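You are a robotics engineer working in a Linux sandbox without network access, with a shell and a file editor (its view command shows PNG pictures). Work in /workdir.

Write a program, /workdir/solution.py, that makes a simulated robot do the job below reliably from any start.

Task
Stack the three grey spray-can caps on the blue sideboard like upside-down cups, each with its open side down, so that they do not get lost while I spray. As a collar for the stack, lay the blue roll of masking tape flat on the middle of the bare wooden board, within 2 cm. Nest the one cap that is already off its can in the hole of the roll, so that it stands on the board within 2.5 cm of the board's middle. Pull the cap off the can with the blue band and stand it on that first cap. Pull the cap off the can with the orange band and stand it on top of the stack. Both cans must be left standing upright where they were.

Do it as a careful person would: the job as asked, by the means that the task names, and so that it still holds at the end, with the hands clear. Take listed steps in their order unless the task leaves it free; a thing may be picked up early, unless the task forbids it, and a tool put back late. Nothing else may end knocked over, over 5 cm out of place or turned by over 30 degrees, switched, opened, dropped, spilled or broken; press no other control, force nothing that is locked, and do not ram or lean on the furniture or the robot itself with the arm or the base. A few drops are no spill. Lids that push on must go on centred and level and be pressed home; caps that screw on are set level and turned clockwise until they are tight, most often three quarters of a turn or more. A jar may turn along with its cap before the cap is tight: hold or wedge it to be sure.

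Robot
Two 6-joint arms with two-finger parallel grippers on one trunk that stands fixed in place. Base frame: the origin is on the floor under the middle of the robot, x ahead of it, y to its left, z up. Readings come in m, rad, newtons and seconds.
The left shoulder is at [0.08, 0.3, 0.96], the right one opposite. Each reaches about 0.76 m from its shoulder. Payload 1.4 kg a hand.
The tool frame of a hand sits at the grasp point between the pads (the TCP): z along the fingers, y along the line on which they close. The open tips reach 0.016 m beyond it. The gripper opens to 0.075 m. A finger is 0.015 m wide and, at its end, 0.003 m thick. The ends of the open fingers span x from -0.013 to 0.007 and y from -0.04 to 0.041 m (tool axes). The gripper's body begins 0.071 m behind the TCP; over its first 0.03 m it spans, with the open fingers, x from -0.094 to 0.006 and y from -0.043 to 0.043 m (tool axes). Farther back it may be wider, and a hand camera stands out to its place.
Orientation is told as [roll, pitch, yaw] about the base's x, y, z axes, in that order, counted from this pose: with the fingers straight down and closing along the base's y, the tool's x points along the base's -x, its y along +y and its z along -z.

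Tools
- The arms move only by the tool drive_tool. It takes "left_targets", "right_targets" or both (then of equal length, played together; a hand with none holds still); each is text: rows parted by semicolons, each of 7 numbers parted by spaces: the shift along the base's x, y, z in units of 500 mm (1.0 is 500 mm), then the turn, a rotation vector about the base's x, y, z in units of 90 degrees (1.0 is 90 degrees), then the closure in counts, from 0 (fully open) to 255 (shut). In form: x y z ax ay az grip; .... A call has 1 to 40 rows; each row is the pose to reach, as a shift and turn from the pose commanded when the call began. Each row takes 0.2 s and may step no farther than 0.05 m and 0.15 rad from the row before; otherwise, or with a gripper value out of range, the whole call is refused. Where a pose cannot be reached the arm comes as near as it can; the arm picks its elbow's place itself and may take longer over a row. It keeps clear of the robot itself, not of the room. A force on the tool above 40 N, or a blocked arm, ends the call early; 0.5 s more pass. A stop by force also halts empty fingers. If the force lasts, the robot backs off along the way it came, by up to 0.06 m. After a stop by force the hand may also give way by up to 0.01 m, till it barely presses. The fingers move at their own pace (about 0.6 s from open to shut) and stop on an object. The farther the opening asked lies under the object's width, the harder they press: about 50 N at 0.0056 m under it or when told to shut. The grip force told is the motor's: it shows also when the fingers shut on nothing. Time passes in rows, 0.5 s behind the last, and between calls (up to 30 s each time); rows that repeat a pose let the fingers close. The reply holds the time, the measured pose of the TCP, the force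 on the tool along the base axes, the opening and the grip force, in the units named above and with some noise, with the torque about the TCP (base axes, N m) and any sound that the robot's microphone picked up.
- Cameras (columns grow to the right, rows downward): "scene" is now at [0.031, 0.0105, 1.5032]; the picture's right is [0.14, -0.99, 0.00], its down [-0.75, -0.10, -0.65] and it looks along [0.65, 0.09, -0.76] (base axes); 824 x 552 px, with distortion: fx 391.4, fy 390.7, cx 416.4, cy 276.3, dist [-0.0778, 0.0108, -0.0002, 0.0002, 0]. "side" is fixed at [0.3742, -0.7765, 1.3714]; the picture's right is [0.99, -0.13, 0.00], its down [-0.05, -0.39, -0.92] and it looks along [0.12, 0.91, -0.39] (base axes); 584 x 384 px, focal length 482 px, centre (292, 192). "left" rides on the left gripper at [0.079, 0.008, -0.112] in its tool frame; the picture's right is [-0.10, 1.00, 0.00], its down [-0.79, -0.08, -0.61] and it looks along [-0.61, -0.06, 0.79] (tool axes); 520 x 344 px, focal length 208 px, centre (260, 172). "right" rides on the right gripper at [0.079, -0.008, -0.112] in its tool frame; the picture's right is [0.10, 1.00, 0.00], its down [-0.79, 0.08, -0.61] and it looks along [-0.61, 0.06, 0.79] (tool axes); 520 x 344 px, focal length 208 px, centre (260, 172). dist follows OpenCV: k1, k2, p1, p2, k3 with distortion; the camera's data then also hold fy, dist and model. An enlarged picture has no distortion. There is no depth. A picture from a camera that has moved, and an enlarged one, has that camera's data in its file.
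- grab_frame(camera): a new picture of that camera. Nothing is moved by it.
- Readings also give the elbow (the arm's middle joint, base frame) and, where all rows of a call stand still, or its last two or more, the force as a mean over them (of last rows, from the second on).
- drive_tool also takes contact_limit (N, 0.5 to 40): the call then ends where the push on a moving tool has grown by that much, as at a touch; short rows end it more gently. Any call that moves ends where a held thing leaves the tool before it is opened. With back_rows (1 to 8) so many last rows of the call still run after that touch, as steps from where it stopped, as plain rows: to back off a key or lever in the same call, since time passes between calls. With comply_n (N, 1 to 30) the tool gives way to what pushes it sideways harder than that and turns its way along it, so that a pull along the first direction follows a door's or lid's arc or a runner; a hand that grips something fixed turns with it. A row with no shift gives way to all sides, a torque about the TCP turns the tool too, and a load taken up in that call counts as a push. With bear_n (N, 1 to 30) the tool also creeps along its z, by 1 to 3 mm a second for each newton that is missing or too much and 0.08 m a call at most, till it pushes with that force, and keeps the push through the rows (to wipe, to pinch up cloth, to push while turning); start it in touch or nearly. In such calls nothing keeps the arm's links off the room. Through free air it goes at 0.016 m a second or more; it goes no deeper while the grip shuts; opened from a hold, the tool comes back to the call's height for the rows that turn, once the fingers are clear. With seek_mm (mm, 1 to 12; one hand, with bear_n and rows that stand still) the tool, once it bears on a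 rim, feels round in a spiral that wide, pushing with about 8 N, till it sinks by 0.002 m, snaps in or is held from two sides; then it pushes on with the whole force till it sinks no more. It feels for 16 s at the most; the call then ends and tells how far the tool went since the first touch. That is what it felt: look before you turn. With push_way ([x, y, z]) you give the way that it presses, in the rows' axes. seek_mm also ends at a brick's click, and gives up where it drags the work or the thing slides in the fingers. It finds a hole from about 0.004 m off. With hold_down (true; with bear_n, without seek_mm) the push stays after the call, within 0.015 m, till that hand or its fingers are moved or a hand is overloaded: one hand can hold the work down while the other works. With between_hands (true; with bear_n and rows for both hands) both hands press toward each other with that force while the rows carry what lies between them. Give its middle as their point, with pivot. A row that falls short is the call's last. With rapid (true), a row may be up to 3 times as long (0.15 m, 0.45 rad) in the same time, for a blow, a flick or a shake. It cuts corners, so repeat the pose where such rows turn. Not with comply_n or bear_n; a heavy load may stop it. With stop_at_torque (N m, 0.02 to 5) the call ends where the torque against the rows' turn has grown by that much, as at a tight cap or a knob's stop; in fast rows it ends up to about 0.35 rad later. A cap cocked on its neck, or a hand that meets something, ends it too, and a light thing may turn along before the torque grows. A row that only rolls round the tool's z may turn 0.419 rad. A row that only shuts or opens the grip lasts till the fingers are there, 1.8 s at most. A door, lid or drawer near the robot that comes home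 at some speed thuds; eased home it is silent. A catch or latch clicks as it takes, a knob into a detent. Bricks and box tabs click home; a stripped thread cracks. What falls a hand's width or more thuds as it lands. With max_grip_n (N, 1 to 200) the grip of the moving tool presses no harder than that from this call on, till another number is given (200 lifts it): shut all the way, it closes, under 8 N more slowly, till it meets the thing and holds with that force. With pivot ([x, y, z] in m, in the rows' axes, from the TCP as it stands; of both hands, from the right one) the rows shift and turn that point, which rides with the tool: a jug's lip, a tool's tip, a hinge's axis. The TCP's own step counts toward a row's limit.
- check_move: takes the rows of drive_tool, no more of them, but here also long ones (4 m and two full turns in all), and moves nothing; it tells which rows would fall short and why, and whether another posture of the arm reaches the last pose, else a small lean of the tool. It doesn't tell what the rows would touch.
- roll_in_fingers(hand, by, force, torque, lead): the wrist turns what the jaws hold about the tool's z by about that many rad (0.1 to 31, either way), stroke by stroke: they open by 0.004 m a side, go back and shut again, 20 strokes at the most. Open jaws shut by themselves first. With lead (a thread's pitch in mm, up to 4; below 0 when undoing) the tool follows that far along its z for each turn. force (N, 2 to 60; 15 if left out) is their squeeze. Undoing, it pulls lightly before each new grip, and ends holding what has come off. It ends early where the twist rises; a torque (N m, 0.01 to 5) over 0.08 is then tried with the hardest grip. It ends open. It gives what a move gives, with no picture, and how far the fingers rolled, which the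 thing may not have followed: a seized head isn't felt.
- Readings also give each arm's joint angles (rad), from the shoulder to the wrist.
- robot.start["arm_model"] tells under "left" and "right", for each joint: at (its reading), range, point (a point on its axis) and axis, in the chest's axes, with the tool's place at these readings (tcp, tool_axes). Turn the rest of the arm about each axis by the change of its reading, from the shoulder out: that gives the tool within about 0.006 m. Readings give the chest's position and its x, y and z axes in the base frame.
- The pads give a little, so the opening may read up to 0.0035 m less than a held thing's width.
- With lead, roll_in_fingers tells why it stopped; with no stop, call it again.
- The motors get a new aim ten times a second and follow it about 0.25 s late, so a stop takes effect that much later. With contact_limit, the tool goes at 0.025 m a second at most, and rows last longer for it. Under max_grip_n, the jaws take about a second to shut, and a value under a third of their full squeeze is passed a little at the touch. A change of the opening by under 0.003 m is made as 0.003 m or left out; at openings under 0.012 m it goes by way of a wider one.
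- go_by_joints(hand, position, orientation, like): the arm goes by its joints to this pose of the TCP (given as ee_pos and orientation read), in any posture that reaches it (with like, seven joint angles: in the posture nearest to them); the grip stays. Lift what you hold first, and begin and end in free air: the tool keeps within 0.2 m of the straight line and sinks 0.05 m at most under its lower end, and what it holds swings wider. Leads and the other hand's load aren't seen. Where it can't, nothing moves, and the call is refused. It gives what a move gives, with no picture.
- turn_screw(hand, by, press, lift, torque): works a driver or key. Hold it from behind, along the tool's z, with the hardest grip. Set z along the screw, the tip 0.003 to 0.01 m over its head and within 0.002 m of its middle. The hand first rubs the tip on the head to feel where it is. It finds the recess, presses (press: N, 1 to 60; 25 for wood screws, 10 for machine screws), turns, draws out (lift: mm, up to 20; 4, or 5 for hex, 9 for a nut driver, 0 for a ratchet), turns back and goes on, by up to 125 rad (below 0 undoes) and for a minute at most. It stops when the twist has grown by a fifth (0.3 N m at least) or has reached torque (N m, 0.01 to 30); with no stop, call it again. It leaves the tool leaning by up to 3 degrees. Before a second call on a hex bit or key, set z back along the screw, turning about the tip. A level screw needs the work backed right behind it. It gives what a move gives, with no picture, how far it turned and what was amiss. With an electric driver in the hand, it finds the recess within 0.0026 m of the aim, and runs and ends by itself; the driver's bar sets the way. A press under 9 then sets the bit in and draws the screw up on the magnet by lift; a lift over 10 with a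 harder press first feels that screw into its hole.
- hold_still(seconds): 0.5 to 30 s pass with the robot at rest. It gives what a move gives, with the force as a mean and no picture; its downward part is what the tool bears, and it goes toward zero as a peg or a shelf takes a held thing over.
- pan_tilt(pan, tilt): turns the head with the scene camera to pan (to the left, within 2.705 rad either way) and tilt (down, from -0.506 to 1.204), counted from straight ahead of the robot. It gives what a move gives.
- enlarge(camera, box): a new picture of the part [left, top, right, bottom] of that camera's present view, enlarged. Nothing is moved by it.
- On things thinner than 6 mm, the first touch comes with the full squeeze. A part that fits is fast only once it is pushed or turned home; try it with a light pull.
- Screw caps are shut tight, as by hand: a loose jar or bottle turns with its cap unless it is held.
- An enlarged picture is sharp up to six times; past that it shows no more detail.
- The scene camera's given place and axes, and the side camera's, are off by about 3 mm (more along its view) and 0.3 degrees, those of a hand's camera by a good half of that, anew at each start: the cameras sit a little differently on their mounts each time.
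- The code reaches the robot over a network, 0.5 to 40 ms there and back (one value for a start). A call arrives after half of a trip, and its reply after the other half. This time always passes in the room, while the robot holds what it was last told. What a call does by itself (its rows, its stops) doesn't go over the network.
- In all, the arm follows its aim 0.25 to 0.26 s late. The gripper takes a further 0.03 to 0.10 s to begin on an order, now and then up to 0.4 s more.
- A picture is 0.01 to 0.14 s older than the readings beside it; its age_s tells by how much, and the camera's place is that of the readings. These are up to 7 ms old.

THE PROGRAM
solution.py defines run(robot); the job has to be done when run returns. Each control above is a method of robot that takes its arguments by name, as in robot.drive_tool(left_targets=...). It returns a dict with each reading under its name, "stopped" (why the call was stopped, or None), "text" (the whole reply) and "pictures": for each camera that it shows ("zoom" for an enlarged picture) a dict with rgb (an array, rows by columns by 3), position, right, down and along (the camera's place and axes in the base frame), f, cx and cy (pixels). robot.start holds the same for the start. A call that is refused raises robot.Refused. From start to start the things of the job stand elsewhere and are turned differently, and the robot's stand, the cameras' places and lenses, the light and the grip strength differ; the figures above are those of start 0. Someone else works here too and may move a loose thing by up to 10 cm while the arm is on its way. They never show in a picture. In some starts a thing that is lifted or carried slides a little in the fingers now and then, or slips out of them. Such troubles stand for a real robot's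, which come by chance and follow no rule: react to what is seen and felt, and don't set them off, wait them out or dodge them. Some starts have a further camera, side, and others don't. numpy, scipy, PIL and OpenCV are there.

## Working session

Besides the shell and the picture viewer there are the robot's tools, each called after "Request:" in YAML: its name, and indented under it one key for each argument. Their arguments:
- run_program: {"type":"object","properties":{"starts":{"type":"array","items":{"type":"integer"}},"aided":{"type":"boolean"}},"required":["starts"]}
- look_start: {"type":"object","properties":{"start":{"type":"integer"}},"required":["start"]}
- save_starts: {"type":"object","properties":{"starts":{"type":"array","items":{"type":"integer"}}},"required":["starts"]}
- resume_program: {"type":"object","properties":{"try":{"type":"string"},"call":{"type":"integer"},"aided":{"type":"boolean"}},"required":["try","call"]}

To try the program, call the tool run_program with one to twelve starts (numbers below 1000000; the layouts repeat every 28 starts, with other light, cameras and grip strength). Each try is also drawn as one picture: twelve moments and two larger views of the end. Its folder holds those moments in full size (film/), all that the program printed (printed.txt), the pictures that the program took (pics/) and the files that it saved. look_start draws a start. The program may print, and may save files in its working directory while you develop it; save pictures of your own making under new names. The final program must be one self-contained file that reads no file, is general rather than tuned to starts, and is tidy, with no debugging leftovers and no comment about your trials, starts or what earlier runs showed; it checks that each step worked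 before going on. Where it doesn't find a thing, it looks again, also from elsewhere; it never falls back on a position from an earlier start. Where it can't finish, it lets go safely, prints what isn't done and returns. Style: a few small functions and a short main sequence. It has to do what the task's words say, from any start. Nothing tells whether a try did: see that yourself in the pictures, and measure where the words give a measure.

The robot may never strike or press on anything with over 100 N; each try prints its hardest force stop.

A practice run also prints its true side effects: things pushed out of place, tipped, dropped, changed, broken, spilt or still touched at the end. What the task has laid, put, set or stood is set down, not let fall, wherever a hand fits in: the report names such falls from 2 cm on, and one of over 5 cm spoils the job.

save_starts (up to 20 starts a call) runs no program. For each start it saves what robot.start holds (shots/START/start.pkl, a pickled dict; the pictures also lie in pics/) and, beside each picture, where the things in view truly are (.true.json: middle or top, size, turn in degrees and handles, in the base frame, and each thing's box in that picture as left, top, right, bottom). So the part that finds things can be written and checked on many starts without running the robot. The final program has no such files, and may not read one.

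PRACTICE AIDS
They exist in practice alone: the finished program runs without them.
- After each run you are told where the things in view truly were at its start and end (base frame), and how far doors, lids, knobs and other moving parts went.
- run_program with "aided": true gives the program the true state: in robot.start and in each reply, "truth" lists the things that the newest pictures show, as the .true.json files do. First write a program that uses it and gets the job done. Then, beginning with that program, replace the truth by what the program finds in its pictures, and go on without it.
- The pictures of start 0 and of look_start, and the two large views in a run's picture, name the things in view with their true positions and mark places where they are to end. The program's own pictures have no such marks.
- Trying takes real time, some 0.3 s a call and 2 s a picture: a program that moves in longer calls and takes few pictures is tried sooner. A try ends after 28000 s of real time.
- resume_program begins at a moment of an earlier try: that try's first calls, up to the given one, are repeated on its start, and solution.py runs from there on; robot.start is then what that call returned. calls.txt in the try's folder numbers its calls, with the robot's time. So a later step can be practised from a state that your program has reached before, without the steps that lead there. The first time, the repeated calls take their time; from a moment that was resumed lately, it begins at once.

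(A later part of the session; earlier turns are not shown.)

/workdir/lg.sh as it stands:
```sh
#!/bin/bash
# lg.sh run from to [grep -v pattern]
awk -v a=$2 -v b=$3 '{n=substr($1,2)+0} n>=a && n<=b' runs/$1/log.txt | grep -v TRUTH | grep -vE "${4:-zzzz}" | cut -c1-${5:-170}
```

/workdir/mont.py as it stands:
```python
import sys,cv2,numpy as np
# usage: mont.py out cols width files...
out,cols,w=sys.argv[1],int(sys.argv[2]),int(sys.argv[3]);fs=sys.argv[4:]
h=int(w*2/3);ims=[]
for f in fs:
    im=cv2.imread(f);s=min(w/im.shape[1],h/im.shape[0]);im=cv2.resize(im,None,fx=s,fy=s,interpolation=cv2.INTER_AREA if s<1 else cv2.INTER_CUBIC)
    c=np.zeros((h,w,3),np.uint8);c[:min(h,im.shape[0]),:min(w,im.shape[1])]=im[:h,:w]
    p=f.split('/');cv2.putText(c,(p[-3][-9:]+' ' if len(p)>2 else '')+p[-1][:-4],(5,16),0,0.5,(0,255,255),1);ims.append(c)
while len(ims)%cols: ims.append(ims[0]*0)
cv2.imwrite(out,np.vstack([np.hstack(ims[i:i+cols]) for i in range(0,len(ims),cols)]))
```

Request:
run_program:
  starts: [3,6,8,10,14,17,21,22]
  aided: true

```text
start 3: the program ran to its end; ended at 1177 s after 862 calls; force stops 0; side effects: none; picture: runs/063_start3/film.png
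truly, at the start (base frame, m): masking tape middle [0.446, 0.001, 0.812], turned -87.0 degrees; bare sample board middle [0.645, 0.033, 0.809], turned 106.0 degrees; lid middle [0.46, -0.126, 0.826], turned 90.0 degrees; spray can middle [0.449, 0.131, 0.889], turned 142.0 degrees; lid middle [0.449, 0.131, 0.973], turned 142.0 degrees; spray can middle [0.511, -0.205, 0.889], turned 91.0 degrees; lid middle [0.511, -0.205, 0.973], turned 91.0 degrees; dial middle [0.47, 0.354, 0.848], turned to 0.0 degrees (shut 0.0, open 355.0); kitchen timer middle [0.47, 0.354, 0.817], turned 90.0 degrees; hand vacuum power button middle [0.556, -0.442, 0.952], slid to -0.0 (shut 0.0, open 0.002); hand vacuum middle [0.57, -0.521, 0.876], turned 100.0 degrees; kitchen scale middle [0.66, 0.304, 0.809], turned 90.0 degrees; top sideboard drawer middle [0.524, -0.15, 0.63], slid to 0.0 (shut 0.0, open 0.308); kitchen scale tare button middle [0.746, 0.359, 0.819], slid to -0.0 (shut 0.0, open 0.002)
truly, at the end (base frame, m): masking tape middle [0.644, 0.037, 0.83], turned -78.0 degrees; bare sample board middle [0.645, 0.033, 0.809], turned 106.0 degrees; lid middle [0.643, 0.037, 0.844], turned 81.0 degrees; spray can middle [0.439, 0.126, 0.889], turned 149.0 degrees; lid middle [0.642, 0.038, 0.895], turned 82.0 degrees; spray can middle [0.512, -0.203, 0.889], turned 90.0 degrees; lid middle [0.644, 0.035, 0.947], turned -102.0 degrees; hand vacuum power button middle [0.556, -0.442, 0.952], slid to -0.0 (shut 0.0, open 0.002); dial middle [0.47, 0.362, 0.848], turned to 0.0 degrees (shut 0.0, open 355.0); kitchen timer middle [0.47, 0.362, 0.817], turned 90.0 degrees; hand vacuum middle [0.57, -0.521, 0.876], turned 100.0 degrees
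truly, parts that move: dial turns from 0 (shut) to 355 (open) degrees: 0 at the start, 0 to 0 on the way, 0 at the end; hand vacuum power button slides from 0 (shut) to 2 (open) mm: -0 at the start, -0 to -0 on the way, -0 at the end; top sideboard drawer slides from 0 (shut) to 308 (open) mm: 0 at the start, 0 to 0 on the way, 0 at the end; kitchen scale tare button slides from 0 (shut) to 2 (open) mm: -0 at the start, -0 to -0 on the way, -0 at the end
#134 Now hidden [0.557 0.164 0.8  ]
#189 Tossed [ 0.488 -0.097  0.862] [135. -15.]
#189 Setback: tossed.
#199 Tip 2 [ 0.454 -0.054  0.8  ] 0
#251 Tip 2 [ 0.456 -0.053  0.8  ] 0
#303 Tip 3 [0.42  0.005 0.8  ] 78
#513 Tossed [ 0.461 -0.112  0.862] [135. -23.]
#513 Setback: tossed.
#523 Tip 2 [ 0.407 -0.066  0.8  ] 0
#577 Tip 3 [0.421 0.005 0.8  ] 76
#862 The caps are stacked in the roll and both cans are in their places.

start 6: the program ran to its end; ended at 1932 s after 903 calls; force stops 0; side effects: timer was pushed out of place; picture: runs/063_start6/film.png
truly, at the start (base frame, m): masking tape middle [0.423, 0.005, 0.812], turned 85.0 degrees; bare sample board middle [0.691, 0.03, 0.809], turned -8.0 degrees; lid middle [0.46, -0.102, 0.826], turned 90.0 degrees; spray can middle [0.445, 0.166, 0.889], turned 90.0 degrees; lid middle [0.445, 0.166, 0.973], turned 90.0 degrees; spray can middle [0.495, -0.202, 0.889], turned -88.0 degrees; lid middle [0.495, -0.202, 0.973], turned -88.0 degrees; dial middle [0.47, 0.378, 0.848], turned to 0.0 degrees (shut 0.0, open 355.0); kitchen timer middle [0.47, 0.378, 0.817], turned 90.0 degrees; hand vacuum middle [0.57, -0.521, 0.876], turned 100.0 degrees; kitchen scale middle [0.66, 0.328, 0.809], turned 90.0 degrees; top sideboard drawer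 middle [0.524, -0.15, 0.63], slid to 0.0 (shut 0.0, open 0.308); kitchen scale tare button middle [0.746, 0.383, 0.819], slid to -0.0 (shut 0.0, open 0.002)
truly, at the end (base frame, m): masking tape middle [0.686, 0.029, 0.83], turned 91.0 degrees; bare sample board middle [0.691, 0.03, 0.809], turned -8.0 degrees; lid middle [0.562, 0.21, 0.826], turned 90.0 degrees; spray can middle [0.521, 0.272, 0.889], turned 180.0 degrees; lid middle [0.521, 0.272, 0.973], turned 180.0 degrees; spray can middle [0.495, -0.202, 0.889], turned -88.0 degrees; lid middle [0.495, -0.202, 0.973], turned -88.0 degrees; hand vacuum power button middle [0.556, -0.442, 0.952], slid to -0.0 (shut 0.0, open 0.002); hand vacuum middle [0.57, -0.521, 0.876], turned 100.0 degrees
truly, parts that move: dial turns from 0 (shut) to 355 (open) degrees: 0 at the start, 0 to 0.1 on the way, 0.1 at the end; top sideboard drawer slides from 0 (shut) to 308 (open) mm: 0 at the start, 0 to 0 on the way, 0 at the end; kitchen scale tare button slides from 0 (shut) to 2 (open) mm: -0 at the start, -0 to -0 on the way, -0 at the end; hand vacuum power button slides from 0 (shut) to 2 (open) mm: -0 at the start, -0 to -0 on the way, -0 at the end; left sideboard door turns from 0 (shut) to 108 (open) degrees: 0 at the start, 0 to 0 on the way, 0 at the end
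#120 Now hidden [0.556 0.211 0.8  ]
#148 Setback: a cap was not found.
#198 No toss
#267 Setback: a cap was not found.
#294 Setback: a cap was not found.
#321 Setback: a cap was not found.
#348 Setback: a cap was not found.
#375 Setback: a cap was not found.
#402 Setback: a cap was not found.
#429 Setback: a cap was not found.
#456 Setback: a cap was not found.
#544 Setback: there is no clear way for the left arm.
#585 Setback: there is no clear way for the left arm.
#622 Setback: there is no clear way for the left arm.
#671 Setback: there is no clear way for the left arm.
#710 Setback: there is no clear way for the left arm.
#755 Setback: there is no clear way for the left arm.
#795 Setback: there is no clear way for the left arm.
#836 Setback: there is no clear way for the left arm.
#883 Setback: there is no clear way for the left arm.
#903 The job is not done: a loose cap is not stacked, and the stack has 0 of its three caps.

start 8: the program ran to its end; ended at 1348 s after 908 calls; force stops 0; side effects: none; picture: runs/063_start8/film.png
truly, at the start (base frame, m): masking tape middle [0.446, 0.061, 0.812], turned 180.0 degrees; bare sample board middle [0.683, 0.104, 0.809], turned 57.0 degrees; lid middle [0.46, -0.097, 0.826], turned 90.0 degrees; spray can middle [0.411, 0.205, 0.889], turned 178.0 degrees; lid middle [0.411, 0.205, 0.973], turned 178.0 degrees; spray can middle [0.483, -0.228, 0.889], turned 30.0 degrees; lid middle [0.483, -0.228, 0.973], turned 30.0 degrees; dial middle [0.47, 0.383, 0.848], turned to 0.0 degrees (shut 0.0, open 355.0); kitchen timer middle [0.47, 0.383, 0.817], turned 90.0 degrees; kitchen scale middle [0.66, 0.333, 0.809], turned 90.0 degrees; kitchen scale tare button middle [0.746, 0.388,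 0.819], slid to -0.0 (shut 0.0, open 0.002); hand vacuum middle [0.57, -0.521, 0.876], turned 100.0 degrees; top sideboard drawer middle [0.524, -0.15, 0.63], slid to 0.0 (shut 0.0, open 0.308)
truly, at the end (base frame, m): masking tape middle [0.677, 0.105, 0.83], turned -177.0 degrees; bare sample board middle [0.683, 0.104, 0.809], turned 57.0 degrees; lid middle [0.675, 0.105, 0.844], turned -120.0 degrees; spray can middle [0.408, 0.203, 0.889], turned 178.0 degrees; lid middle [0.674, 0.104, 0.895], turned 138.0 degrees; spray can middle [0.484, -0.227, 0.889], turned 31.0 degrees; lid middle [0.676, 0.104, 0.947], turned 158.0 degrees; hand vacuum power button middle [0.556, -0.442, 0.952], slid to -0.0 (shut 0.0, open 0.002); dial middle [0.47, 0.383, 0.848], turned to 0.0 degrees (shut 0.0, open 355.0); kitchen timer middle [0.47, 0.383, 0.817], turned 90.0 degrees; hand vacuum middle [0.57, -0.521, 0.876], turned 100.0 degrees
truly, parts that move: dial turns from 0 (shut) to 355 (open) degrees: 0 at the start, 0 to 0 on the way, 0 at the end; kitchen scale tare button slides from 0 (shut) to 2 (open) mm: -0 at the start, -0 to -0 on the way, -0 at the end; top sideboard drawer slides from 0 (shut) to 308 (open) mm: 0 at the start, 0 to 0 on the way, 0 at the end; hand vacuum power button slides from 0 (shut) to 2 (open) mm: -0 at the start, -0 to -0 on the way, -0 at the end; left sideboard door turns from 0 (shut) to 108 (open) degrees: 0 at the start, 0 to 0 on the way, 0 at the end
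#59 Setback: the left hand does not see the thing where it was.
#183 Now hidden [0.519 0.263 0.8  ]
#208 Setback: the left hand does not see the thing where it was.
#269 Tossed [0.486 0.058 0.862] [-141.  -29.]
#269 Setback: tossed.
#279 Tip 2 [0.452 0.023 0.8  ] 0
#329 Tip 3 [ 0.452 -0.     0.8  ] 74
#629 Tossed [0.466 0.094 0.862] [-137.  -21.]
#629 Setback: tossed.
#639 Tip 2 [0.433 0.055 0.8  ] 0
#685 Tip 3 [ 0.458 -0.001  0.8  ] 77
#908 The caps are stacked in the roll and both cans are in their places.

start 10: the program ran to its end; ended at 846 s after 581 calls; force stops 0; side effects: none; picture: runs/063_start10/film.png
truly, at the start (base frame, m): masking tape middle [0.475, 0.014, 0.812], turned -90.0 degrees; bare sample board middle [0.699, -0.035, 0.809], turned 73.0 degrees; lid middle [0.46, -0.093, 0.826], turned 90.0 degrees; spray can middle [0.417, 0.182, 0.889], turned 137.0 degrees; lid middle [0.417, 0.182, 0.973], turned 137.0 degrees; spray can middle [0.412, -0.185, 0.889], turned 65.0 degrees; lid middle [0.412, -0.185, 0.973], turned 65.0 degrees; dial middle [0.47, 0.387, 0.848], turned to 0.0 degrees (shut 0.0, open 355.0); kitchen timer middle [0.47, 0.387, 0.817], turned 90.0 degrees; kitchen scale middle [0.66, 0.337, 0.809], turned 90.0 degrees; top sideboard drawer middle [0.524, -0.25, 0.63], slid to 0.0 (shut 0.0, open 0.308); hand vacuum middle [0.57, -0.621, 0.876], turned 100.0 degrees; kitchen scale tare button middle [0.746, 0.392, 0.819], slid to -0.0 (shut 0.0, open 0.002)
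truly, at the end (base frame, m): masking tape middle [0.694, -0.028, 0.83], turned -80.0 degrees; bare sample board middle [0.699, -0.035, 0.809], turned 72.0 degrees; lid middle [0.692, -0.025, 0.844], turned 122.0 degrees; spray can middle [0.417, 0.186, 0.889], turned 138.0 degrees; lid middle [0.692, -0.024, 0.895], turned 160.0 degrees; spray can middle [0.409, -0.189, 0.889], turned 64.0 degrees; lid middle [0.692, -0.023, 0.947], turned 155.0 degrees; dial middle [0.47, 0.387, 0.848], turned to 0.0 degrees (shut 0.0, open 355.0); hand vacuum power button middle [0.556, -0.542, 0.952], slid to -0.0 (shut 0.0, open 0.002); kitchen timer middle [0.47, 0.387, 0.817], turned 90.0 degrees; hand vacuum middle [0.57, -0.621, 0.876], turned 100.0 degrees
truly, parts that move: dial turns from 0 (shut) to 355 (open) degrees: 0 at the start, 0 to 0 on the way, 0 at the end; top sideboard drawer slides from 0 (shut) to 308 (open) mm: 0 at the start, 0 to 0 on the way, 0 at the end; kitchen scale tare button slides from 0 (shut) to 2 (open) mm: -0 at the start, -0 to -0 on the way, -0 at the end; hand vacuum power button slides from 0 (shut) to 2 (open) mm: -0 at the start, -0 to -0 on the way, -0 at the end; left sideboard door turns from 0 (shut) to 108 (open) degrees: 0 at the start, 0 to 0 on the way, 0 at the end; middle sideboard drawer slides from 0 (shut) to 308 (open) mm: 0 at the start, 0 to 0 on the way, 0 at the end
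#186 Now hidden [0.53 0.23 0.8 ]
#230 No toss
#354 Tossed [ 0.485 -0.13   0.862] [134. -23.]
#354 Setback: tossed.
#581 The caps are stacked in the roll and both cans are in their places.

start 14: the program ran to its end; ended at 537 s after 428 calls; force stops 0; side effects: none; picture: runs/063_start14/film.png
truly, at the start (base frame, m): masking tape middle [0.45, 0.189, 0.812], turned -93.0 degrees; bare sample board middle [0.646, 0.048, 0.809], turned -88.0 degrees; lid middle [0.46, 0.046, 0.826], turned 90.0 degrees; spray can middle [0.511, 0.325, 0.889], turned -45.0 degrees; lid middle [0.511, 0.325, 0.973], turned -45.0 degrees; spray can middle [0.498, -0.071, 0.889], turned 170.0 degrees; lid middle [0.498, -0.071, 0.973], turned 170.0 degrees; hand vacuum power button middle [0.556, -0.392, 0.952], slid to -0.0 (shut 0.0, open 0.002); hand vacuum middle [0.57, -0.471, 0.876], turned 100.0 degrees; dial middle [0.47, 0.526, 0.848], turned to 0.0 degrees (shut 0.0, open 355.0); kitchen timer middle [0.47, 0.526, 0.817], turned 90.0 degrees; top sideboard drawer middle [0.524, -0.1, 0.63], slid to 0.0 (shut 0.0, open 0.308); kitchen scale middle [0.66, 0.476, 0.809], turned 90.0 degrees
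truly, at the end (base frame, m): masking tape middle [0.65, 0.041, 0.83], turned -109.0 degrees; bare sample board middle [0.646, 0.048, 0.809], turned -88.0 degrees; lid middle [0.651, 0.042, 0.844], turned 99.0 degrees; spray can middle [0.51, 0.319, 0.889], turned -44.0 degrees; lid middle [0.649, 0.042, 0.895], turned 119.0 degrees; spray can middle [0.5, -0.071, 0.889], turned 170.0 degrees; lid middle [0.65, 0.042, 0.947], turned -36.0 degrees; hand vacuum power button middle [0.556, -0.392, 0.952], slid to -0.0 (shut 0.0, open 0.002); dial middle [0.47, 0.526, 0.848], turned to 0.0 degrees (shut 0.0, open 355.0); kitchen timer middle [0.47, 0.526, 0.817], turned 90.0 degrees; hand vacuum middle [0.57, -0.471, 0.876], turned 100.0 degrees; kitchen scale middle [0.66, 0.476, 0.809], turned 90.0 degrees
truly, parts that move: hand vacuum power button slides from 0 (shut) to 2 (open) mm: -0 at the start, -0 to -0 on the way, -0 at the end; dial turns from 0 (shut) to 355 (open) degrees: 0 at the start, 0 to 0 on the way, 0 at the end; top sideboard drawer slides from 0 (shut) to 308 (open) mm: 0 at the start, 0 to 0 on the way, 0 at the end; kitchen scale tare button slides from 0 (shut) to 2 (open) mm: -0 at the start, -0 to -0 on the way, -0 at the end
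#113 No toss
#250 No toss
#428 The caps are stacked in the roll and both cans are in their places.

start 17: the program ran to its end; ended at 1622 s after 676 calls; force stops 0; side effects: timer was pushed out of place; picture: runs/063_start17/film.png
truly, at the start (base frame, m): masking tape middle [0.438, -0.008, 0.812], turned 9.0 degrees; bare sample board middle [0.653, 0.007, 0.809], turned 170.0 degrees; lid middle [0.46, -0.124, 0.826], turned 90.0 degrees; spray can middle [0.445, 0.172, 0.889], turned -154.0 degrees; lid middle [0.445, 0.172, 0.973], turned -154.0 degrees; spray can middle [0.519, -0.261, 0.889], turned -162.0 degrees; lid middle [0.519, -0.261, 0.973], turned -162.0 degrees; dial middle [0.47, 0.356, 0.848], turned to 0.0 degrees (shut 0.0, open 355.0); kitchen timer middle [0.47, 0.356, 0.817], turned 90.0 degrees; kitchen scale middle [0.66, 0.306, 0.809], turned 90.0 degrees; hand vacuum power button middle [0.556, -0.442, 0.952], slid to -0.0 (shut 0.0, open 0.002); hand vacuum middle [0.57, -0.521, 0.876], turned 100.0 degrees; kitchen scale tare button middle [0.746, 0.361, 0.819], slid to -0.0 (shut 0.0, open 0.002); top sideboard drawer middle [0.524, -0.15, 0.63], slid to 0.0 (shut 0.0, open 0.308)
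truly, at the end (base frame, m): masking tape middle [0.642, 0.006, 0.83], turned 5.0 degrees; bare sample board middle [0.653, 0.007, 0.809], turned 170.0 degrees; lid middle [0.538, 0.212, 0.835], turned 93.0 degrees; spray can middle [0.442, 0.175, 0.889], turned -146.0 degrees; lid middle [0.442, 0.175, 0.973], turned -146.0 degrees; spray can middle [0.519, -0.261, 0.889], turned -162.0 degrees; lid middle [0.519, -0.261, 0.973], turned -162.0 degrees; hand vacuum power button middle [0.556, -0.442, 0.952], slid to -0.0 (shut 0.0, open 0.002); hand vacuum middle [0.57, -0.521, 0.876], turned 100.0 degrees
truly, parts that move: dial turns from 0 (shut) to 355 (open) degrees: 0 at the start, 0 to 0 on the way, 0 at the end; hand vacuum power button slides from 0 (shut) to 2 (open) mm: -0 at the start, -0 to -0 on the way, -0 at the end; kitchen scale tare button slides from 0 (shut) to 2 (open) mm: -0 at the start, -0 to -0 on the way, -0 at the end; top sideboard drawer slides from 0 (shut) to 308 (open) mm: 0 at the start, 0 to 0 on the way, 0 at the end; middle sideboard drawer slides from 0 (shut) to 308 (open) mm: 0 at the start, 0 to 0 on the way, 0 at the end; left sideboard door turns from 0 (shut) to 108 (open) degrees: 0 at the start, 0 to 0 on the way, 0 at the end
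#63 STOP stopped in row 1 (left hand): the held thing left the tool; the commanded pose is now the measured one
#63 Setback: stopped in row 1 (left hand): the held thing left the tool; the commanded pose is now the measured on
#166 Now hidden [0.533 0.212 0.8  ]
#214 No toss
#215 STOP stopped in row 1 (left hand): the held thing left the tool; the commanded pose is now the measured one
#215 Setback: stopped in row 1 (left hand): the held thing left the tool; the commanded pose is now the measured on
#237 Setback: the left hand does not see the thing where it was.
#293 Setback: the left hand does not see the thing where it was.
#336 Setback: the left hand does not see the thing where it was.
#364 Setback: a cap was not found.
#488 Setback: the left hand does not see the thing where it was.
#504 Setback: -2 is not a number from 0 to 344.
#532 Setback: a cap was not found.
#552 Setback: the left hand does not see the thing where it was.
#580 Setback: a cap was not found.
#596 Setback: -2 is not a number from 0 to 344.
#623 Setback: the left hand does not see the thing where it was.
#644 Setback: the left hand does not see the thing where it was.
#673 Setback: the left hand does not see the thing where it was.
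#674 The job is not done: a loose cap is not stacked, and the stack has 0 of its three caps.

start 21: the program ran to its end; ended at 914 s after 651 calls; force stops 0; side effects: none; picture: runs/063_start21/film.png
truly, at the start (base frame, m): masking tape middle [0.411, 0.204, 0.812], turned -15.0 degrees; bare sample board middle [0.648, 0.063, 0.809], turned -108.0 degrees; lid middle [0.41, 0.01, 0.826], turned 90.0 degrees; spray can middle [0.543, 0.246, 0.889], turned 112.0 degrees; lid middle [0.543, 0.246, 0.973], turned 112.0 degrees; spray can middle [0.429, -0.082, 0.889], turned -104.0 degrees; lid middle [0.429, -0.082, 0.973], turned -104.0 degrees; dial middle [0.42, 0.49, 0.848], turned to 0.0 degrees (shut 0.0, open 355.0); kitchen timer middle [0.42, 0.49, 0.817], turned 90.0 degrees; kitchen scale middle [0.61, 0.44, 0.809], turned 90.0 degrees; hand vacuum middle [0.52, -0.521, 0.876], turned 100.0 degrees; top sideboard drawer middle [0.474, -0.15, 0.63], slid to 0.0 (shut 0.0, open 0.308)
truly, at the end (base frame, m): masking tape middle [0.653, 0.063, 0.83], turned -28.0 degrees; bare sample board middle [0.648, 0.063, 0.809], turned -108.0 degrees; lid middle [0.651, 0.062, 0.844], turned 119.0 degrees; spray can middle [0.54, 0.25, 0.889], turned 113.0 degrees; lid middle [0.652, 0.063, 0.895], turned -78.0 degrees; spray can middle [0.419, -0.081, 0.889], turned -106.0 degrees; lid middle [0.652, 0.062, 0.947], turned 162.0 degrees; hand vacuum power button middle [0.506, -0.442, 0.952], slid to -0.0 (shut 0.0, open 0.002); dial middle [0.42, 0.49, 0.848], turned to 0.0 degrees (shut 0.0, open 355.0); kitchen timer middle [0.42, 0.49, 0.817], turned 90.0 degrees; hand vacuum middle [0.52, -0.521, 0.876], turned 100.0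 degrees; kitchen scale middle [0.61, 0.44, 0.809], turned 90.0 degrees
truly, parts that move: dial turns from 0 (shut) to 355 (open) degrees: 0 at the start, 0 to 0 on the way, 0 at the end; top sideboard drawer slides from 0 (shut) to 308 (open) mm: 0 at the start, 0 to 0 on the way, 0 at the end; hand vacuum power button slides from 0 (shut) to 2 (open) mm: -0 at the start, -0 to -0 on the way, -0 at the end; kitchen scale tare button slides from 0 (shut) to 2 (open) mm: -0 at the start, -0 to -0 on the way, -0 at the end; left sideboard door turns from 0 (shut) to 108 (open) degrees: 0 at the start, 0 to 0 on the way, 0 at the end
#125 Now hidden [ 0.542 -0.108  0.8  ]
#173 No toss
#318 Tossed [ 0.492 -0.155  0.862] [-94. -22.]
#318 Setback: tossed.
#651 The caps are stacked in the roll and both cans are in their places.

start 22: the program ran to its end; ended at 874 s after 559 calls; force stops 0; side effects: none; picture: runs/063_start22/film.png
truly, at the start (base frame, m): masking tape middle [0.429, -0.029, 0.812], turned 173.0 degrees; bare sample board middle [0.627, -0.102, 0.809], turned 112.0 degrees; lid middle [0.41, -0.15, 0.826], turned 90.0 degrees; spray can middle [0.431, 0.089, 0.889], turned 95.0 degrees; lid middle [0.431, 0.089, 0.973], turned 95.0 degrees; spray can middle [0.425, -0.238, 0.889], turned 4.0 degrees; lid middle [0.425, -0.238, 0.973], turned 4.0 degrees; dial middle [0.42, 0.33, 0.848], turned to 0.0 degrees (shut 0.0, open 355.0); kitchen timer middle [0.42, 0.33, 0.817], turned 90.0 degrees; hand vacuum middle [0.52, -0.521, 0.876], turned 100.0 degrees; kitchen scale middle [0.61, 0.28, 0.809], turned 90.0 degrees; kitchen scale tare button middle [0.696, 0.335, 0.819], slid to -0.0 (shut 0.0, open 0.002);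 top sideboard drawer middle [0.474, -0.15, 0.63], slid to 0.0 (shut 0.0, open 0.308)
truly, at the end (base frame, m): masking tape middle [0.632, -0.102, 0.83], turned 144.0 degrees; bare sample board middle [0.627, -0.102, 0.809], turned 112.0 degrees; lid middle [0.631, -0.101, 0.844], turned 42.0 degrees; spray can middle [0.431, 0.088, 0.889], turned 95.0 degrees; lid middle [0.629, -0.1, 0.895], turned -82.0 degrees; spray can middle [0.422, -0.24, 0.889], turned 4.0 degrees; lid middle [0.631, -0.101, 0.947], turned 95.0 degrees; hand vacuum power button middle [0.506, -0.442, 0.952], slid to -0.0 (shut 0.0, open 0.002); dial middle [0.42, 0.33, 0.848], turned to 0.0 degrees (shut 0.0, open 355.0); hand vacuum middle [0.52, -0.521, 0.876], turned 100.0 degrees; kitchen timer middle [0.42, 0.33, 0.817], turned 90.0 degrees; kitchen scale middle [0.61, 0.28, 0.809], turned 90.0 degrees
truly, parts that move: dial turns from 0 (shut) to 355 (open) degrees: 0 at the start, 0 to 0 on the way, 0 at the end; kitchen scale tare button slides from 0 (shut) to 2 (open) mm: -0 at the start, -0 to -0 on the way, -0 at the end; top sideboard drawer slides from 0 (shut) to 308 (open) mm: 0 at the start, 0 to 0 on the way, 0 at the end; hand vacuum power button slides from 0 (shut) to 2 (open) mm: -0 at the start, -0 to -0 on the way, -0 at the end; middle sideboard drawer slides from 0 (shut) to 308 (open) mm: 0 at the start, 0 to 0 on the way, 0 at the end
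#134 Now hidden [0.544 0.114 0.8  ]
#162 Setback: a cap was not found.
#189 Setback: a cap was not found.
#244 No toss
#379 No toss
#559 The caps are stacked in the roll and both cans are in their places.
```

```bash
cd /workdir; ./lg.sh 063_start6 120 585 'TIP3|settle|  T |fit .* scene|corr|> park|0.3  0.42|0.3  -0.42|0.36 ' 190 | head -120
```

```text
#120 172s Now hidden [0.556 0.211 0.8  ]
#132 180s LOST [] True
#132 180s > look_behind_cans
#135 223s   fit CAP hand [0.5447 0.2229 0.7997] d [-5.3 -2.1 -0.3] tilt 0.0 q 0.46
#136 223s   fit CAP hand [0.5578 0.2095 0.7995] d [-27.2   4.5  -0.5] tilt 0.0 q 0.40
#137 223s   fit CAP hand [ 0.7771 -0.129   0.8007] d [ 17.1 -19.    0.7] tilt 0.0 q 0.18
#138 223s   fit CAP hand [ 0.7487 -0.5404  0.8001] d [13.7  4.6  0.1] tilt 0.0 q 0.06
#142 256s   fit CAP hand [0.5384 0.1603 0.8001] d [-6.6 -4.7  0.1] tilt 0.0 q 0.54
#143 256s   fit CAP hand [0.5618 0.2173 0.8003] d [-3.2  7.3  0.3] tilt 0.0 q 0.41
#144 256s   fit CAP hand [ 0.5789 -0.5075  0.7998] d [-11.1  12.5  -0.2] tilt 0.0 q 0.32
#145 256s   fit CAP hand [ 0.6586 -0.5008  0.8   ] d [8.6 4.2 0. ] tilt 0.0 q 0.14
#148 287s Setback: a cap was not found.
#159 289s LOST [] True
#159 289s > look_behind_cans
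#162 333s   fit CAP hand [0.5388 0.1599 0.8   ] d [-6.2 -0.1  0. ] tilt 0.0 q 0.49
#163 333s   fit CAP hand [0.5619 0.216  0.8002] d [-3.1  1.   0.2] tilt 0.0 q 0.42
#164 333s   fit CAP hand [ 0.5793 -0.5081  0.7997] d [-20.7   1.9  -0.3] tilt 0.0 q 0.32
#165 333s   fit CAP hand [0.5375 0.1562 0.801 ] d [12.5 31.2  1. ] tilt 0.0 q 0.49
#169 368s   fit CAP hand [0.5393 0.2237 0.7995] d [-10.7  -1.3  -0.5] tilt 0.0 q 0.50
#170 368s   fit CAP hand [0.5573 0.2095 0.7993] d [-27.7   9.5  -0.7] tilt 0.0 q 0.41
#171 368s   fit CAP hand [ 0.7762 -0.1272  0.8006] d [ 16.2 -17.2   0.6] tilt 0.0 q 0.23
#172 368s   fit CAP hand [0.4608 0.3831 0.8002] d [ 25.8 -21.9   0.2] tilt 0.0 q 0.61
#175 398s > stack_loose_cap
#175 398s > make_room left
#175 398s > shut_on left
#175 398s   route l [0.41  0.345 0.885] [37. 62.] n 13 cost 0.0 0.1 0.1 cpu 1.7
#177 403s   fit CAP hand [0.4704 0.3874 0.7985] d [ 9.5  4.3 -1.5] tilt 1.6 q 0.73
#182 407s   fit CAP hand [0.4613 0.3841 0.8023] d [0.3 1.  2.3] tilt 0.5 q 0.89
#184 408s   fit CAP hand [0.4609 0.3836 0.8001] d [-0.   0.6  0.1] tilt 0.3 q 0.88
#187 410s   fit CAP hand [0.4587 0.3821 0.8012] d [-2.3 -1.   1.2] tilt 0.3 q 0.88
#191 413s   fit CAP hand [0.4621 0.3813 0.8006] d [ 1.1 -1.7  0.6] tilt 0.3 q 0.87
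#193 414s   fit CAP hand [0.4606 0.3827 0.7998] d [-0.3 -0.4 -0.2] tilt 0.2 q 0.86
#194 415s   grip l (0.0, 15) -> 0.0606 15.0
#195 415s   fit held hand [0.4571 0.3814 0.7994] d [-3.9 -1.7 -0.6] tilt 1.9 q 0.74
#198 418s   fit held hand [0.4587 0.3789 0.8303] d [ 2.4 -2.  -1.2] tilt 6.1 q 0.79
#198 418s No toss
#198 418s > stack_cap left
#198 418s   route l [0.611 0.037 0.922] [-3. 67.] n 33 cost 36.5 36.5 0.1 cpu 2.2
#200 428s   fit held hand [0.6058 0.0396 0.8492] d [ 3.1 -0.7  0.5] tilt 2.7 q 0.71
#201 428s   fit TAPE hand [0.6868 0.0315 0.8201] d [-0.4  0.9  2.1] tilt 0.4 q 1.00
#201 428s > hover left
#205 432s   fit held hand [0.6879 0.03   0.8654] d [ 1.3 -0.1  1. ] tilt 2.8 q 0.74
#206 432s   fit TAPE hand [0.6865 0.0324 0.8182] d [-0.7  1.8  0.2] tilt 0.3 q 0.91
#206 432s > hover left
#219 442s   fit held hand [0.6874 0.0303 0.8519] d [-0.2  0.1  0.2] tilt 0.5 q 0.77
#220 442s   fit TAPE hand [0.6871 0.0291 0.8193] d [-0.1 -1.6  1.3] tilt 0.2 q 1.00
#237 455s   down l calls 17 miss [ 3.4 -0.2  2. ] lead [ 1.  0. -0.] F [1.9, -1.5, 0.6]
#237 455s SEATED [ 3.9 -0.4  2. ] 0.7
#237 455s > let_go left
#238 456s   grip l (0.075,) -> 0.0746 0.0
#251 469s LOST [] True
#251 469s > look_behind_cans
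#254 511s   fit CAP hand [0.5445 0.2228 0.7997] d [-5.5 -2.2 -0.3] tilt 0.0 q 0.42
#255 511s   fit CAP hand [0.5604 0.2069 0.7999] d [-24.6   6.9  -0.1] tilt 0.0 q 0.37
#256 511s   fit CAP hand [ 0.7548 -0.1119  0.8   ] d [-0.2 -1.9  0. ] tilt 0.0 q 0.12
#257 511s   fit CAP hand [ 0.7793 -0.1386  0.7998] d [-5.7  6.4 -0.2] tilt 0.0 q 0.22
#261 539s   fit CAP hand [0.5379 0.1592 0.8   ] d [-7.1 -5.8 -0. ] tilt 0.0 q 0.53
#262 539s   fit CAP hand [0.5602 0.2139 0.8006] d [0.2 8.9 0.6] tilt 0.0 q 0.52
#263 539s   fit CAP hand [ 0.579  -0.5076  0.7996] d [-26.    2.4  -0.4] tilt 0.0 q 0.30
#264 539s   fit CAP hand [ 0.6584 -0.5005  0.8   ] d [8.4 4.5 0. ] tilt 0.0 q 0.15
#267 562s Setback: a cap was not found.
#278 564s LOST [] True
#278 564s > look_behind_cans
#281 601s   fit CAP hand [0.5375 0.1589 0.8004] d [-2.5  8.9  0.4] tilt 0.0 q 0.51
#282 601s   fit CAP hand [0.5609 0.217  0.8003] d [0.9 7.  0.3] tilt 0.0 q 0.45
#283 601s   fit CAP hand [ 0.6285 -0.5028  0.8   ] d [ 8.5  2.2 -0. ] tilt 0.0 q 0.17
#284 601s   fit CAP hand [ 0.5779 -0.5074  0.8001] d [17.9 12.6  0.1] tilt 0.0 q 0.32
#288 632s   fit CAP hand [0.5421 0.2277 0.7993] d [-12.9   2.7  -0.7] tilt 0.0 q 0.45
#289 632s   fit CAP hand [0.5618 0.2082 0.8002] d [-28.2   8.2   0.2] tilt 0.0 q 0.41
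#290 632s   fit CAP hand [ 0.7797 -0.1367  0.8004] d [14.7 -6.7  0.4] tilt 0.0 q 0.26
#291 632s   fit CAP hand [ 0.7533 -0.5341  0.8002] d [13.3  0.9  0.2] tilt 0.0 q 0.03
#294 657s Setback: a cap was not found.
#305 659s LOST [] True
#305 659s > look_behind_cans
#308 702s   fit CAP hand [0.5416 0.2261 0.7996] d [-3.4  1.1 -0.4] tilt 0.0 q 0.44
#309 702s   fit CAP hand [0.5628 0.2044 0.8003] d [-17.2  -0.6   0.3] tilt 0.0 q 0.41
#310 702s   fit CAP hand [ 0.7538 -0.1079  0.7999] d [-1.2  2.1 -0.1] tilt 0.0 q 0.10
#311 702s   fit CAP hand [ 0.7608 -0.5427  0.8002] d [25.8  7.3  0.2] tilt 0.0 q 0.13
#315 734s   fit CAP hand [0.5423 0.1717 0.8001] d [-2.7  6.7  0.1] tilt 0.0 q 0.39
#316 734s   fit CAP hand [0.5607 0.2163 0.8004] d [0.7 6.3 0.4] tilt 0.0 q 0.42
#317 734s   fit CAP hand [ 0.6284 -0.5036  0.8001] d [8.4 1.4 0.1] tilt 0.0 q 0.17
#318 734s   fit CAP hand [ 0.5788 -0.5072  0.7999] d [-1.2  2.8 -0.1] tilt 0.0 q 0.29
#321 764s Setback: a cap was not found.
#332 765s LOST [] True
#332 765s > look_behind_cans
#335 805s   fit CAP hand [0.5439 0.1678 0.8001] d [-1.1  7.8  0.1] tilt 0.0 q 0.41
#336 805s   fit CAP hand [0.5621 0.2133 0.8003] d [-2.9  3.3  0.3] tilt 0.0 q 0.37
#337 805s   fit CAP hand [ 0.5781 -0.5089  0.7998] d [-6.9 11.1 -0.2] tilt 0.0 q 0.31
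#338 805s   fit CAP hand [ 0.6278 -0.5045  0.7999] d [ 2.8  0.5 -0.1] tilt 0.0 q 0.16
#342 835s   fit CAP hand [0.5446 0.2234 0.7998] d [-5.4 -1.6 -0.2] tilt 0.0 q 0.45
#343 835s   fit CAP hand [0.5632 0.2049 0.8002] d [-21.8  -0.1   0.2] tilt 0.0 q 0.35
#344 835s   fit CAP hand [ 0.7607 -0.5341  0.8003] d [20.7  0.9  0.3] tilt 0.0 q 0.10
#345 835s   fit CAP hand [ 0.7781 -0.1366  0.8002] d [ 8.1 -6.6  0.2] tilt 0.0 q 0.22
#348 859s Setback: a cap was not found.
#359 860s LOST [] True
#359 860s > look_behind_cans
#362 894s   fit CAP hand [0.545  0.2227 0.7996] d [-5.  -2.3 -0.4] tilt 0.0 q 0.45
#363 894s   fit CAP hand [0.5575 0.2099 0.7993] d [-27.5   4.9  -0.7] tilt 0.0 q 0.41
#364 894s   fit CAP hand [ 0.7537 -0.1055  0.8   ] d [-1.3 -0.5  0. ] tilt 0.0 q 0.07
#365 894s   fit CAP hand [ 0.7807 -0.1379  0.7998] d [-4.3  2.1 -0.2] tilt 0.0 q 0.17
#369 921s   fit CAP hand [0.538  0.1611 0.8   ] d [-2.   1.1  0. ] tilt 0.0 q 0.43
#370 921s   fit CAP hand [0.5611 0.2174 0.8004] d [-3.9  7.4  0.4] tilt 0.0 q 0.45
#371 921s   fit CAP hand [ 0.5791 -0.5071  0.7999] d [-10.9  12.9  -0.1] tilt 0.0 q 0.32
#372 921s   fit CAP hand [ 0.5778 -0.5074  0.8004] d [27.8 17.6  0.4] tilt 0.0 q 0.30
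#375 944s Setback: a cap was not found.
#386 946s LOST [] True
#386 946s > look_behind_cans
#389 983s   fit CAP hand [0.5422 0.171  0.8001] d [-2.8  6.   0.1] tilt 0.0 q 0.44
#390 983s   fit CAP hand [0.5605 0.2159 0.8004] d [0.5 5.9 0.4] tilt 0.0 q 0.44
#391 983s   fit CAP hand [ 0.628  -0.5027  0.8   ] d [ 8.   2.3 -0. ] tilt 0.0 q 0.17
#392 983s   fit CAP hand [ 0.5786 -0.5075  0.8   ] d [-1.4 12.5 -0. ] tilt 0.0 q 0.33
#396 1013s   fit CAP hand [0.5412 0.2269 0.7997] d [-3.8 -3.1 -0.3] tilt 0.0 q 0.45
#397 1013s   fit CAP hand [0.557  0.2107 0.7991] d [-23.    5.7  -0.9] tilt 0.0 q 0.45
#398 1013s   fit CAP hand [ 0.7744 -0.1306  0.8008] d [ 19.4 -20.6   0.8] tilt 0.0 q 0.18
#399 1013s   fit CAP hand [ 0.7633 -0.5293  0.8002] d [23.3  5.7  0.2] tilt 0.0 q 0.10
#402 1039s Setback: a cap was not found.
#413 1040s LOST [] True
#413 1040s > look_behind_cans
#416 1086s   fit CAP hand [0.5448 0.2233 0.7998] d [-5.2 -1.7 -0.2] tilt 0.0 q 0.44
#417 1086s   fit CAP hand [0.5584 0.2093 0.7995] d [-26.6   4.3  -0.5] tilt 0.0 q 0.39
```

View /workdir/runs/063_start6/film.png

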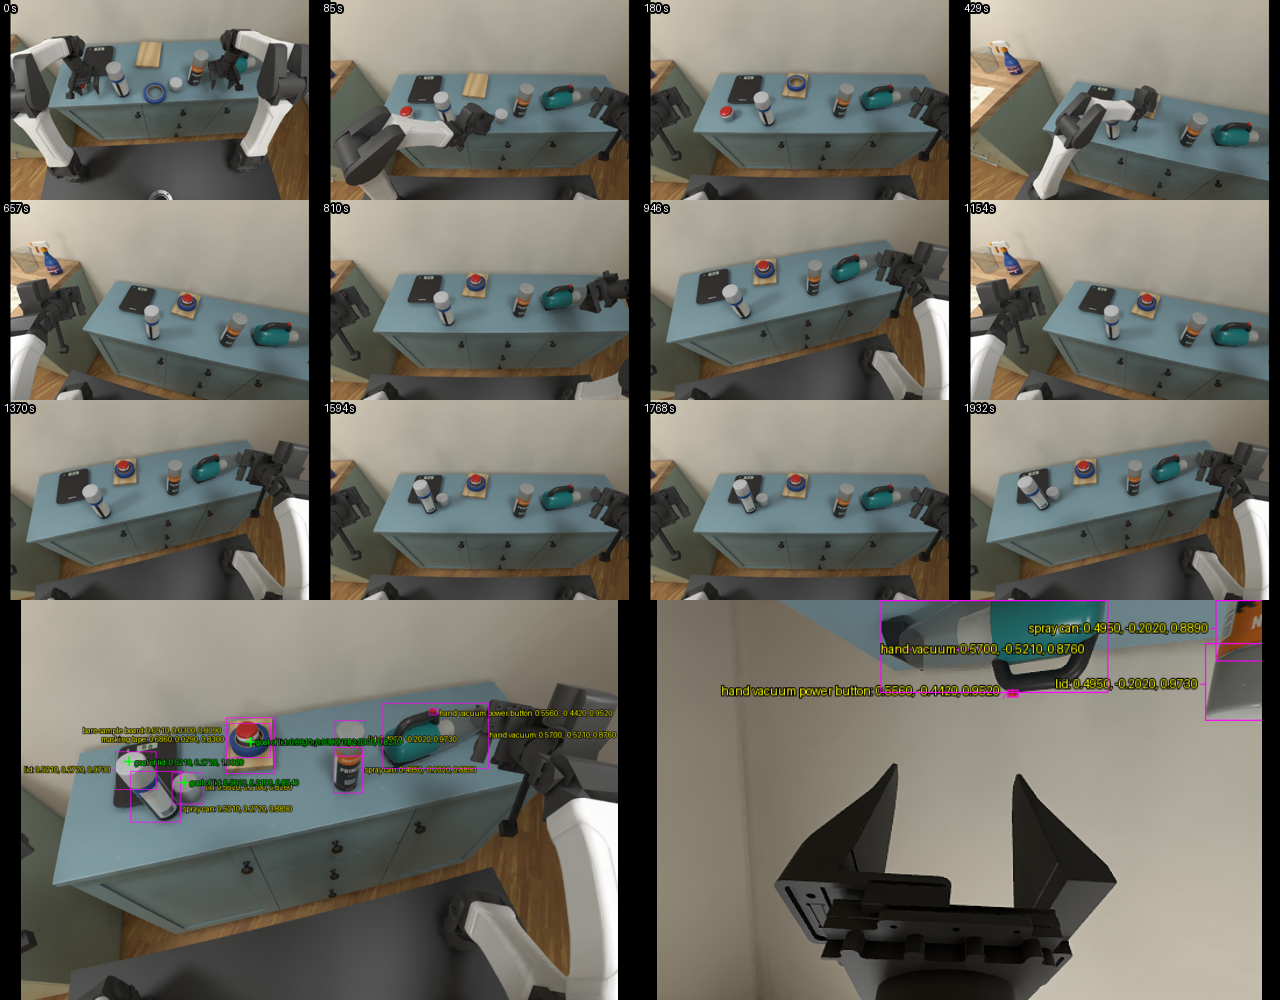

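```bash
cd /workdir; f=""; for n in 135 136 142 143 172; do f="$f $(ls runs/063_start6/fits/${n}_*.jpg | head -1)"; done; f="$f $(ls runs/063_start22/fits/149_*.jpg | head -1)"; python3 mont.py /tmp/m.png 2 700 $f;  ./lg.sh 063_start22 140 215 'TIP3|settle|  T |fit .* scene|corr|> park|0.3  0.42|0.3  -0.42|0.36 ' 190 | head -40
```

```text
#146 184s LOST [] True
#146 184s > look_behind_cans
#149 226s   fit CAP hand [0.386  0.3693 0.8   ] d [-4.  -0.7 -0. ] tilt 0.0 q 0.21
#150 226s   fit CAP hand [ 0.7702 -0.3935  0.7999] d [-4.8  1.5 -0.1] tilt 0.0 q 0.11
#151 226s   fit CAP hand [ 0.768  -0.3549  0.8001] d [8.  0.1 0.1] tilt 0.0 q 0.15
#152 226s   fit CAP hand [0.4213 0.3116 0.7986] d [ 11.3 -23.4  -1.4] tilt 0.0 q 0.43
#156 258s   fit CAP hand [ 0.5286 -0.4976  0.7999] d [-6.4 12.4 -0.1] tilt 0.0 q 0.38
#157 258s   fit CAP hand [0.5355 0.1403 0.7997] d [-24.5 -14.7  -0.3] tilt 0.0 q 0.26
#158 258s   fit CAP hand [ 0.49 -0.51  0.8 ] d [0. 0. 0.] tilt 0.0 q 0.00
#159 258s   fit CAP hand [0.5713 0.2168 0.8005] d [16.3 21.8  0.5] tilt 0.0 q 0.40
#162 283s Setback: a cap was not found.
#173 284s LOST [] True
#173 284s > look_behind_cans
#176 325s   fit CAP hand [ 0.5291 -0.498   0.7999] d [-10.9   2.   -0.1] tilt 0.0 q 0.38
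#177 325s   fit CAP hand [0.5347 0.1379 0.7997] d [-25.3 -17.1  -0.3] tilt 0.0 q 0.27
#178 325s   fit CAP hand [0.5705 0.2177 0.8005] d [10.5 22.7  0.5] tilt 0.0 q 0.41
#179 325s   fit CAP hand [ 0.5  -0.51  0.8 ] d [0. 0. 0.] tilt 0.0 q 0.00
#183 355s   fit CAP hand [0.3964 0.3725 0.8   ] d [6.4 7.5 0. ] tilt 0.0 q 0.18
#184 355s   fit CAP hand [0.422  0.3099 0.7983] d [ 12.  -20.1  -1.7] tilt 0.0 q 0.48
#185 355s   fit CAP hand [ 0.8008 -0.4392  0.7997] d [-4.2  5.8 -0.3] tilt 0.0 q 0.14
#186 355s   fit CAP hand [ 0.7638 -0.3469  0.8001] d [ 3.8 -1.9  0.1] tilt 0.0 q 0.12
#189 384s Setback: a cap was not found.
#200 386s LOST [] True
#200 386s > look_behind_cans
#203 430s   fit CAP hand [0.3963 0.373  0.8   ] d [6.3 8.  0. ] tilt 0.0 q 0.21
#204 430s   fit CAP hand [0.4213 0.3109 0.7987] d [ 11.3 -19.1  -1.3] tilt 0.0 q 0.41
#205 430s   fit CAP hand [ 0.779  -0.4023  0.8001] d [-1.  -2.3  0.1] tilt 0.0 q 0.04
#206 430s   fit CAP hand [ 0.7378 -0.306   0.7993] d [-17.2  19.   -0.7] tilt 0.0 q 0.22
#210 462s   fit CAP hand [ 0.5278 -0.5007  0.7999] d [-12.2   9.3  -0.1] tilt 0.0 q 0.43
#211 462s   fit CAP hand [0.5466 0.1529 0.7998] d [-8.4 -2.1 -0.2] tilt 0.0 q 0.29
#212 462s   fit CAP hand [0.5248 0.1053 0.7992] d [-5.2  5.3 -0.8] tilt 0.0 q 0.90
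#215 479s > stack_loose_cap
#215 479s > make_room right
#215 479s > shut_on right
#215 479s   route r [0.52  0.041 0.885] [86. 54.] n 36 cost 0.0 0.5 0.5 cpu 1.7
```

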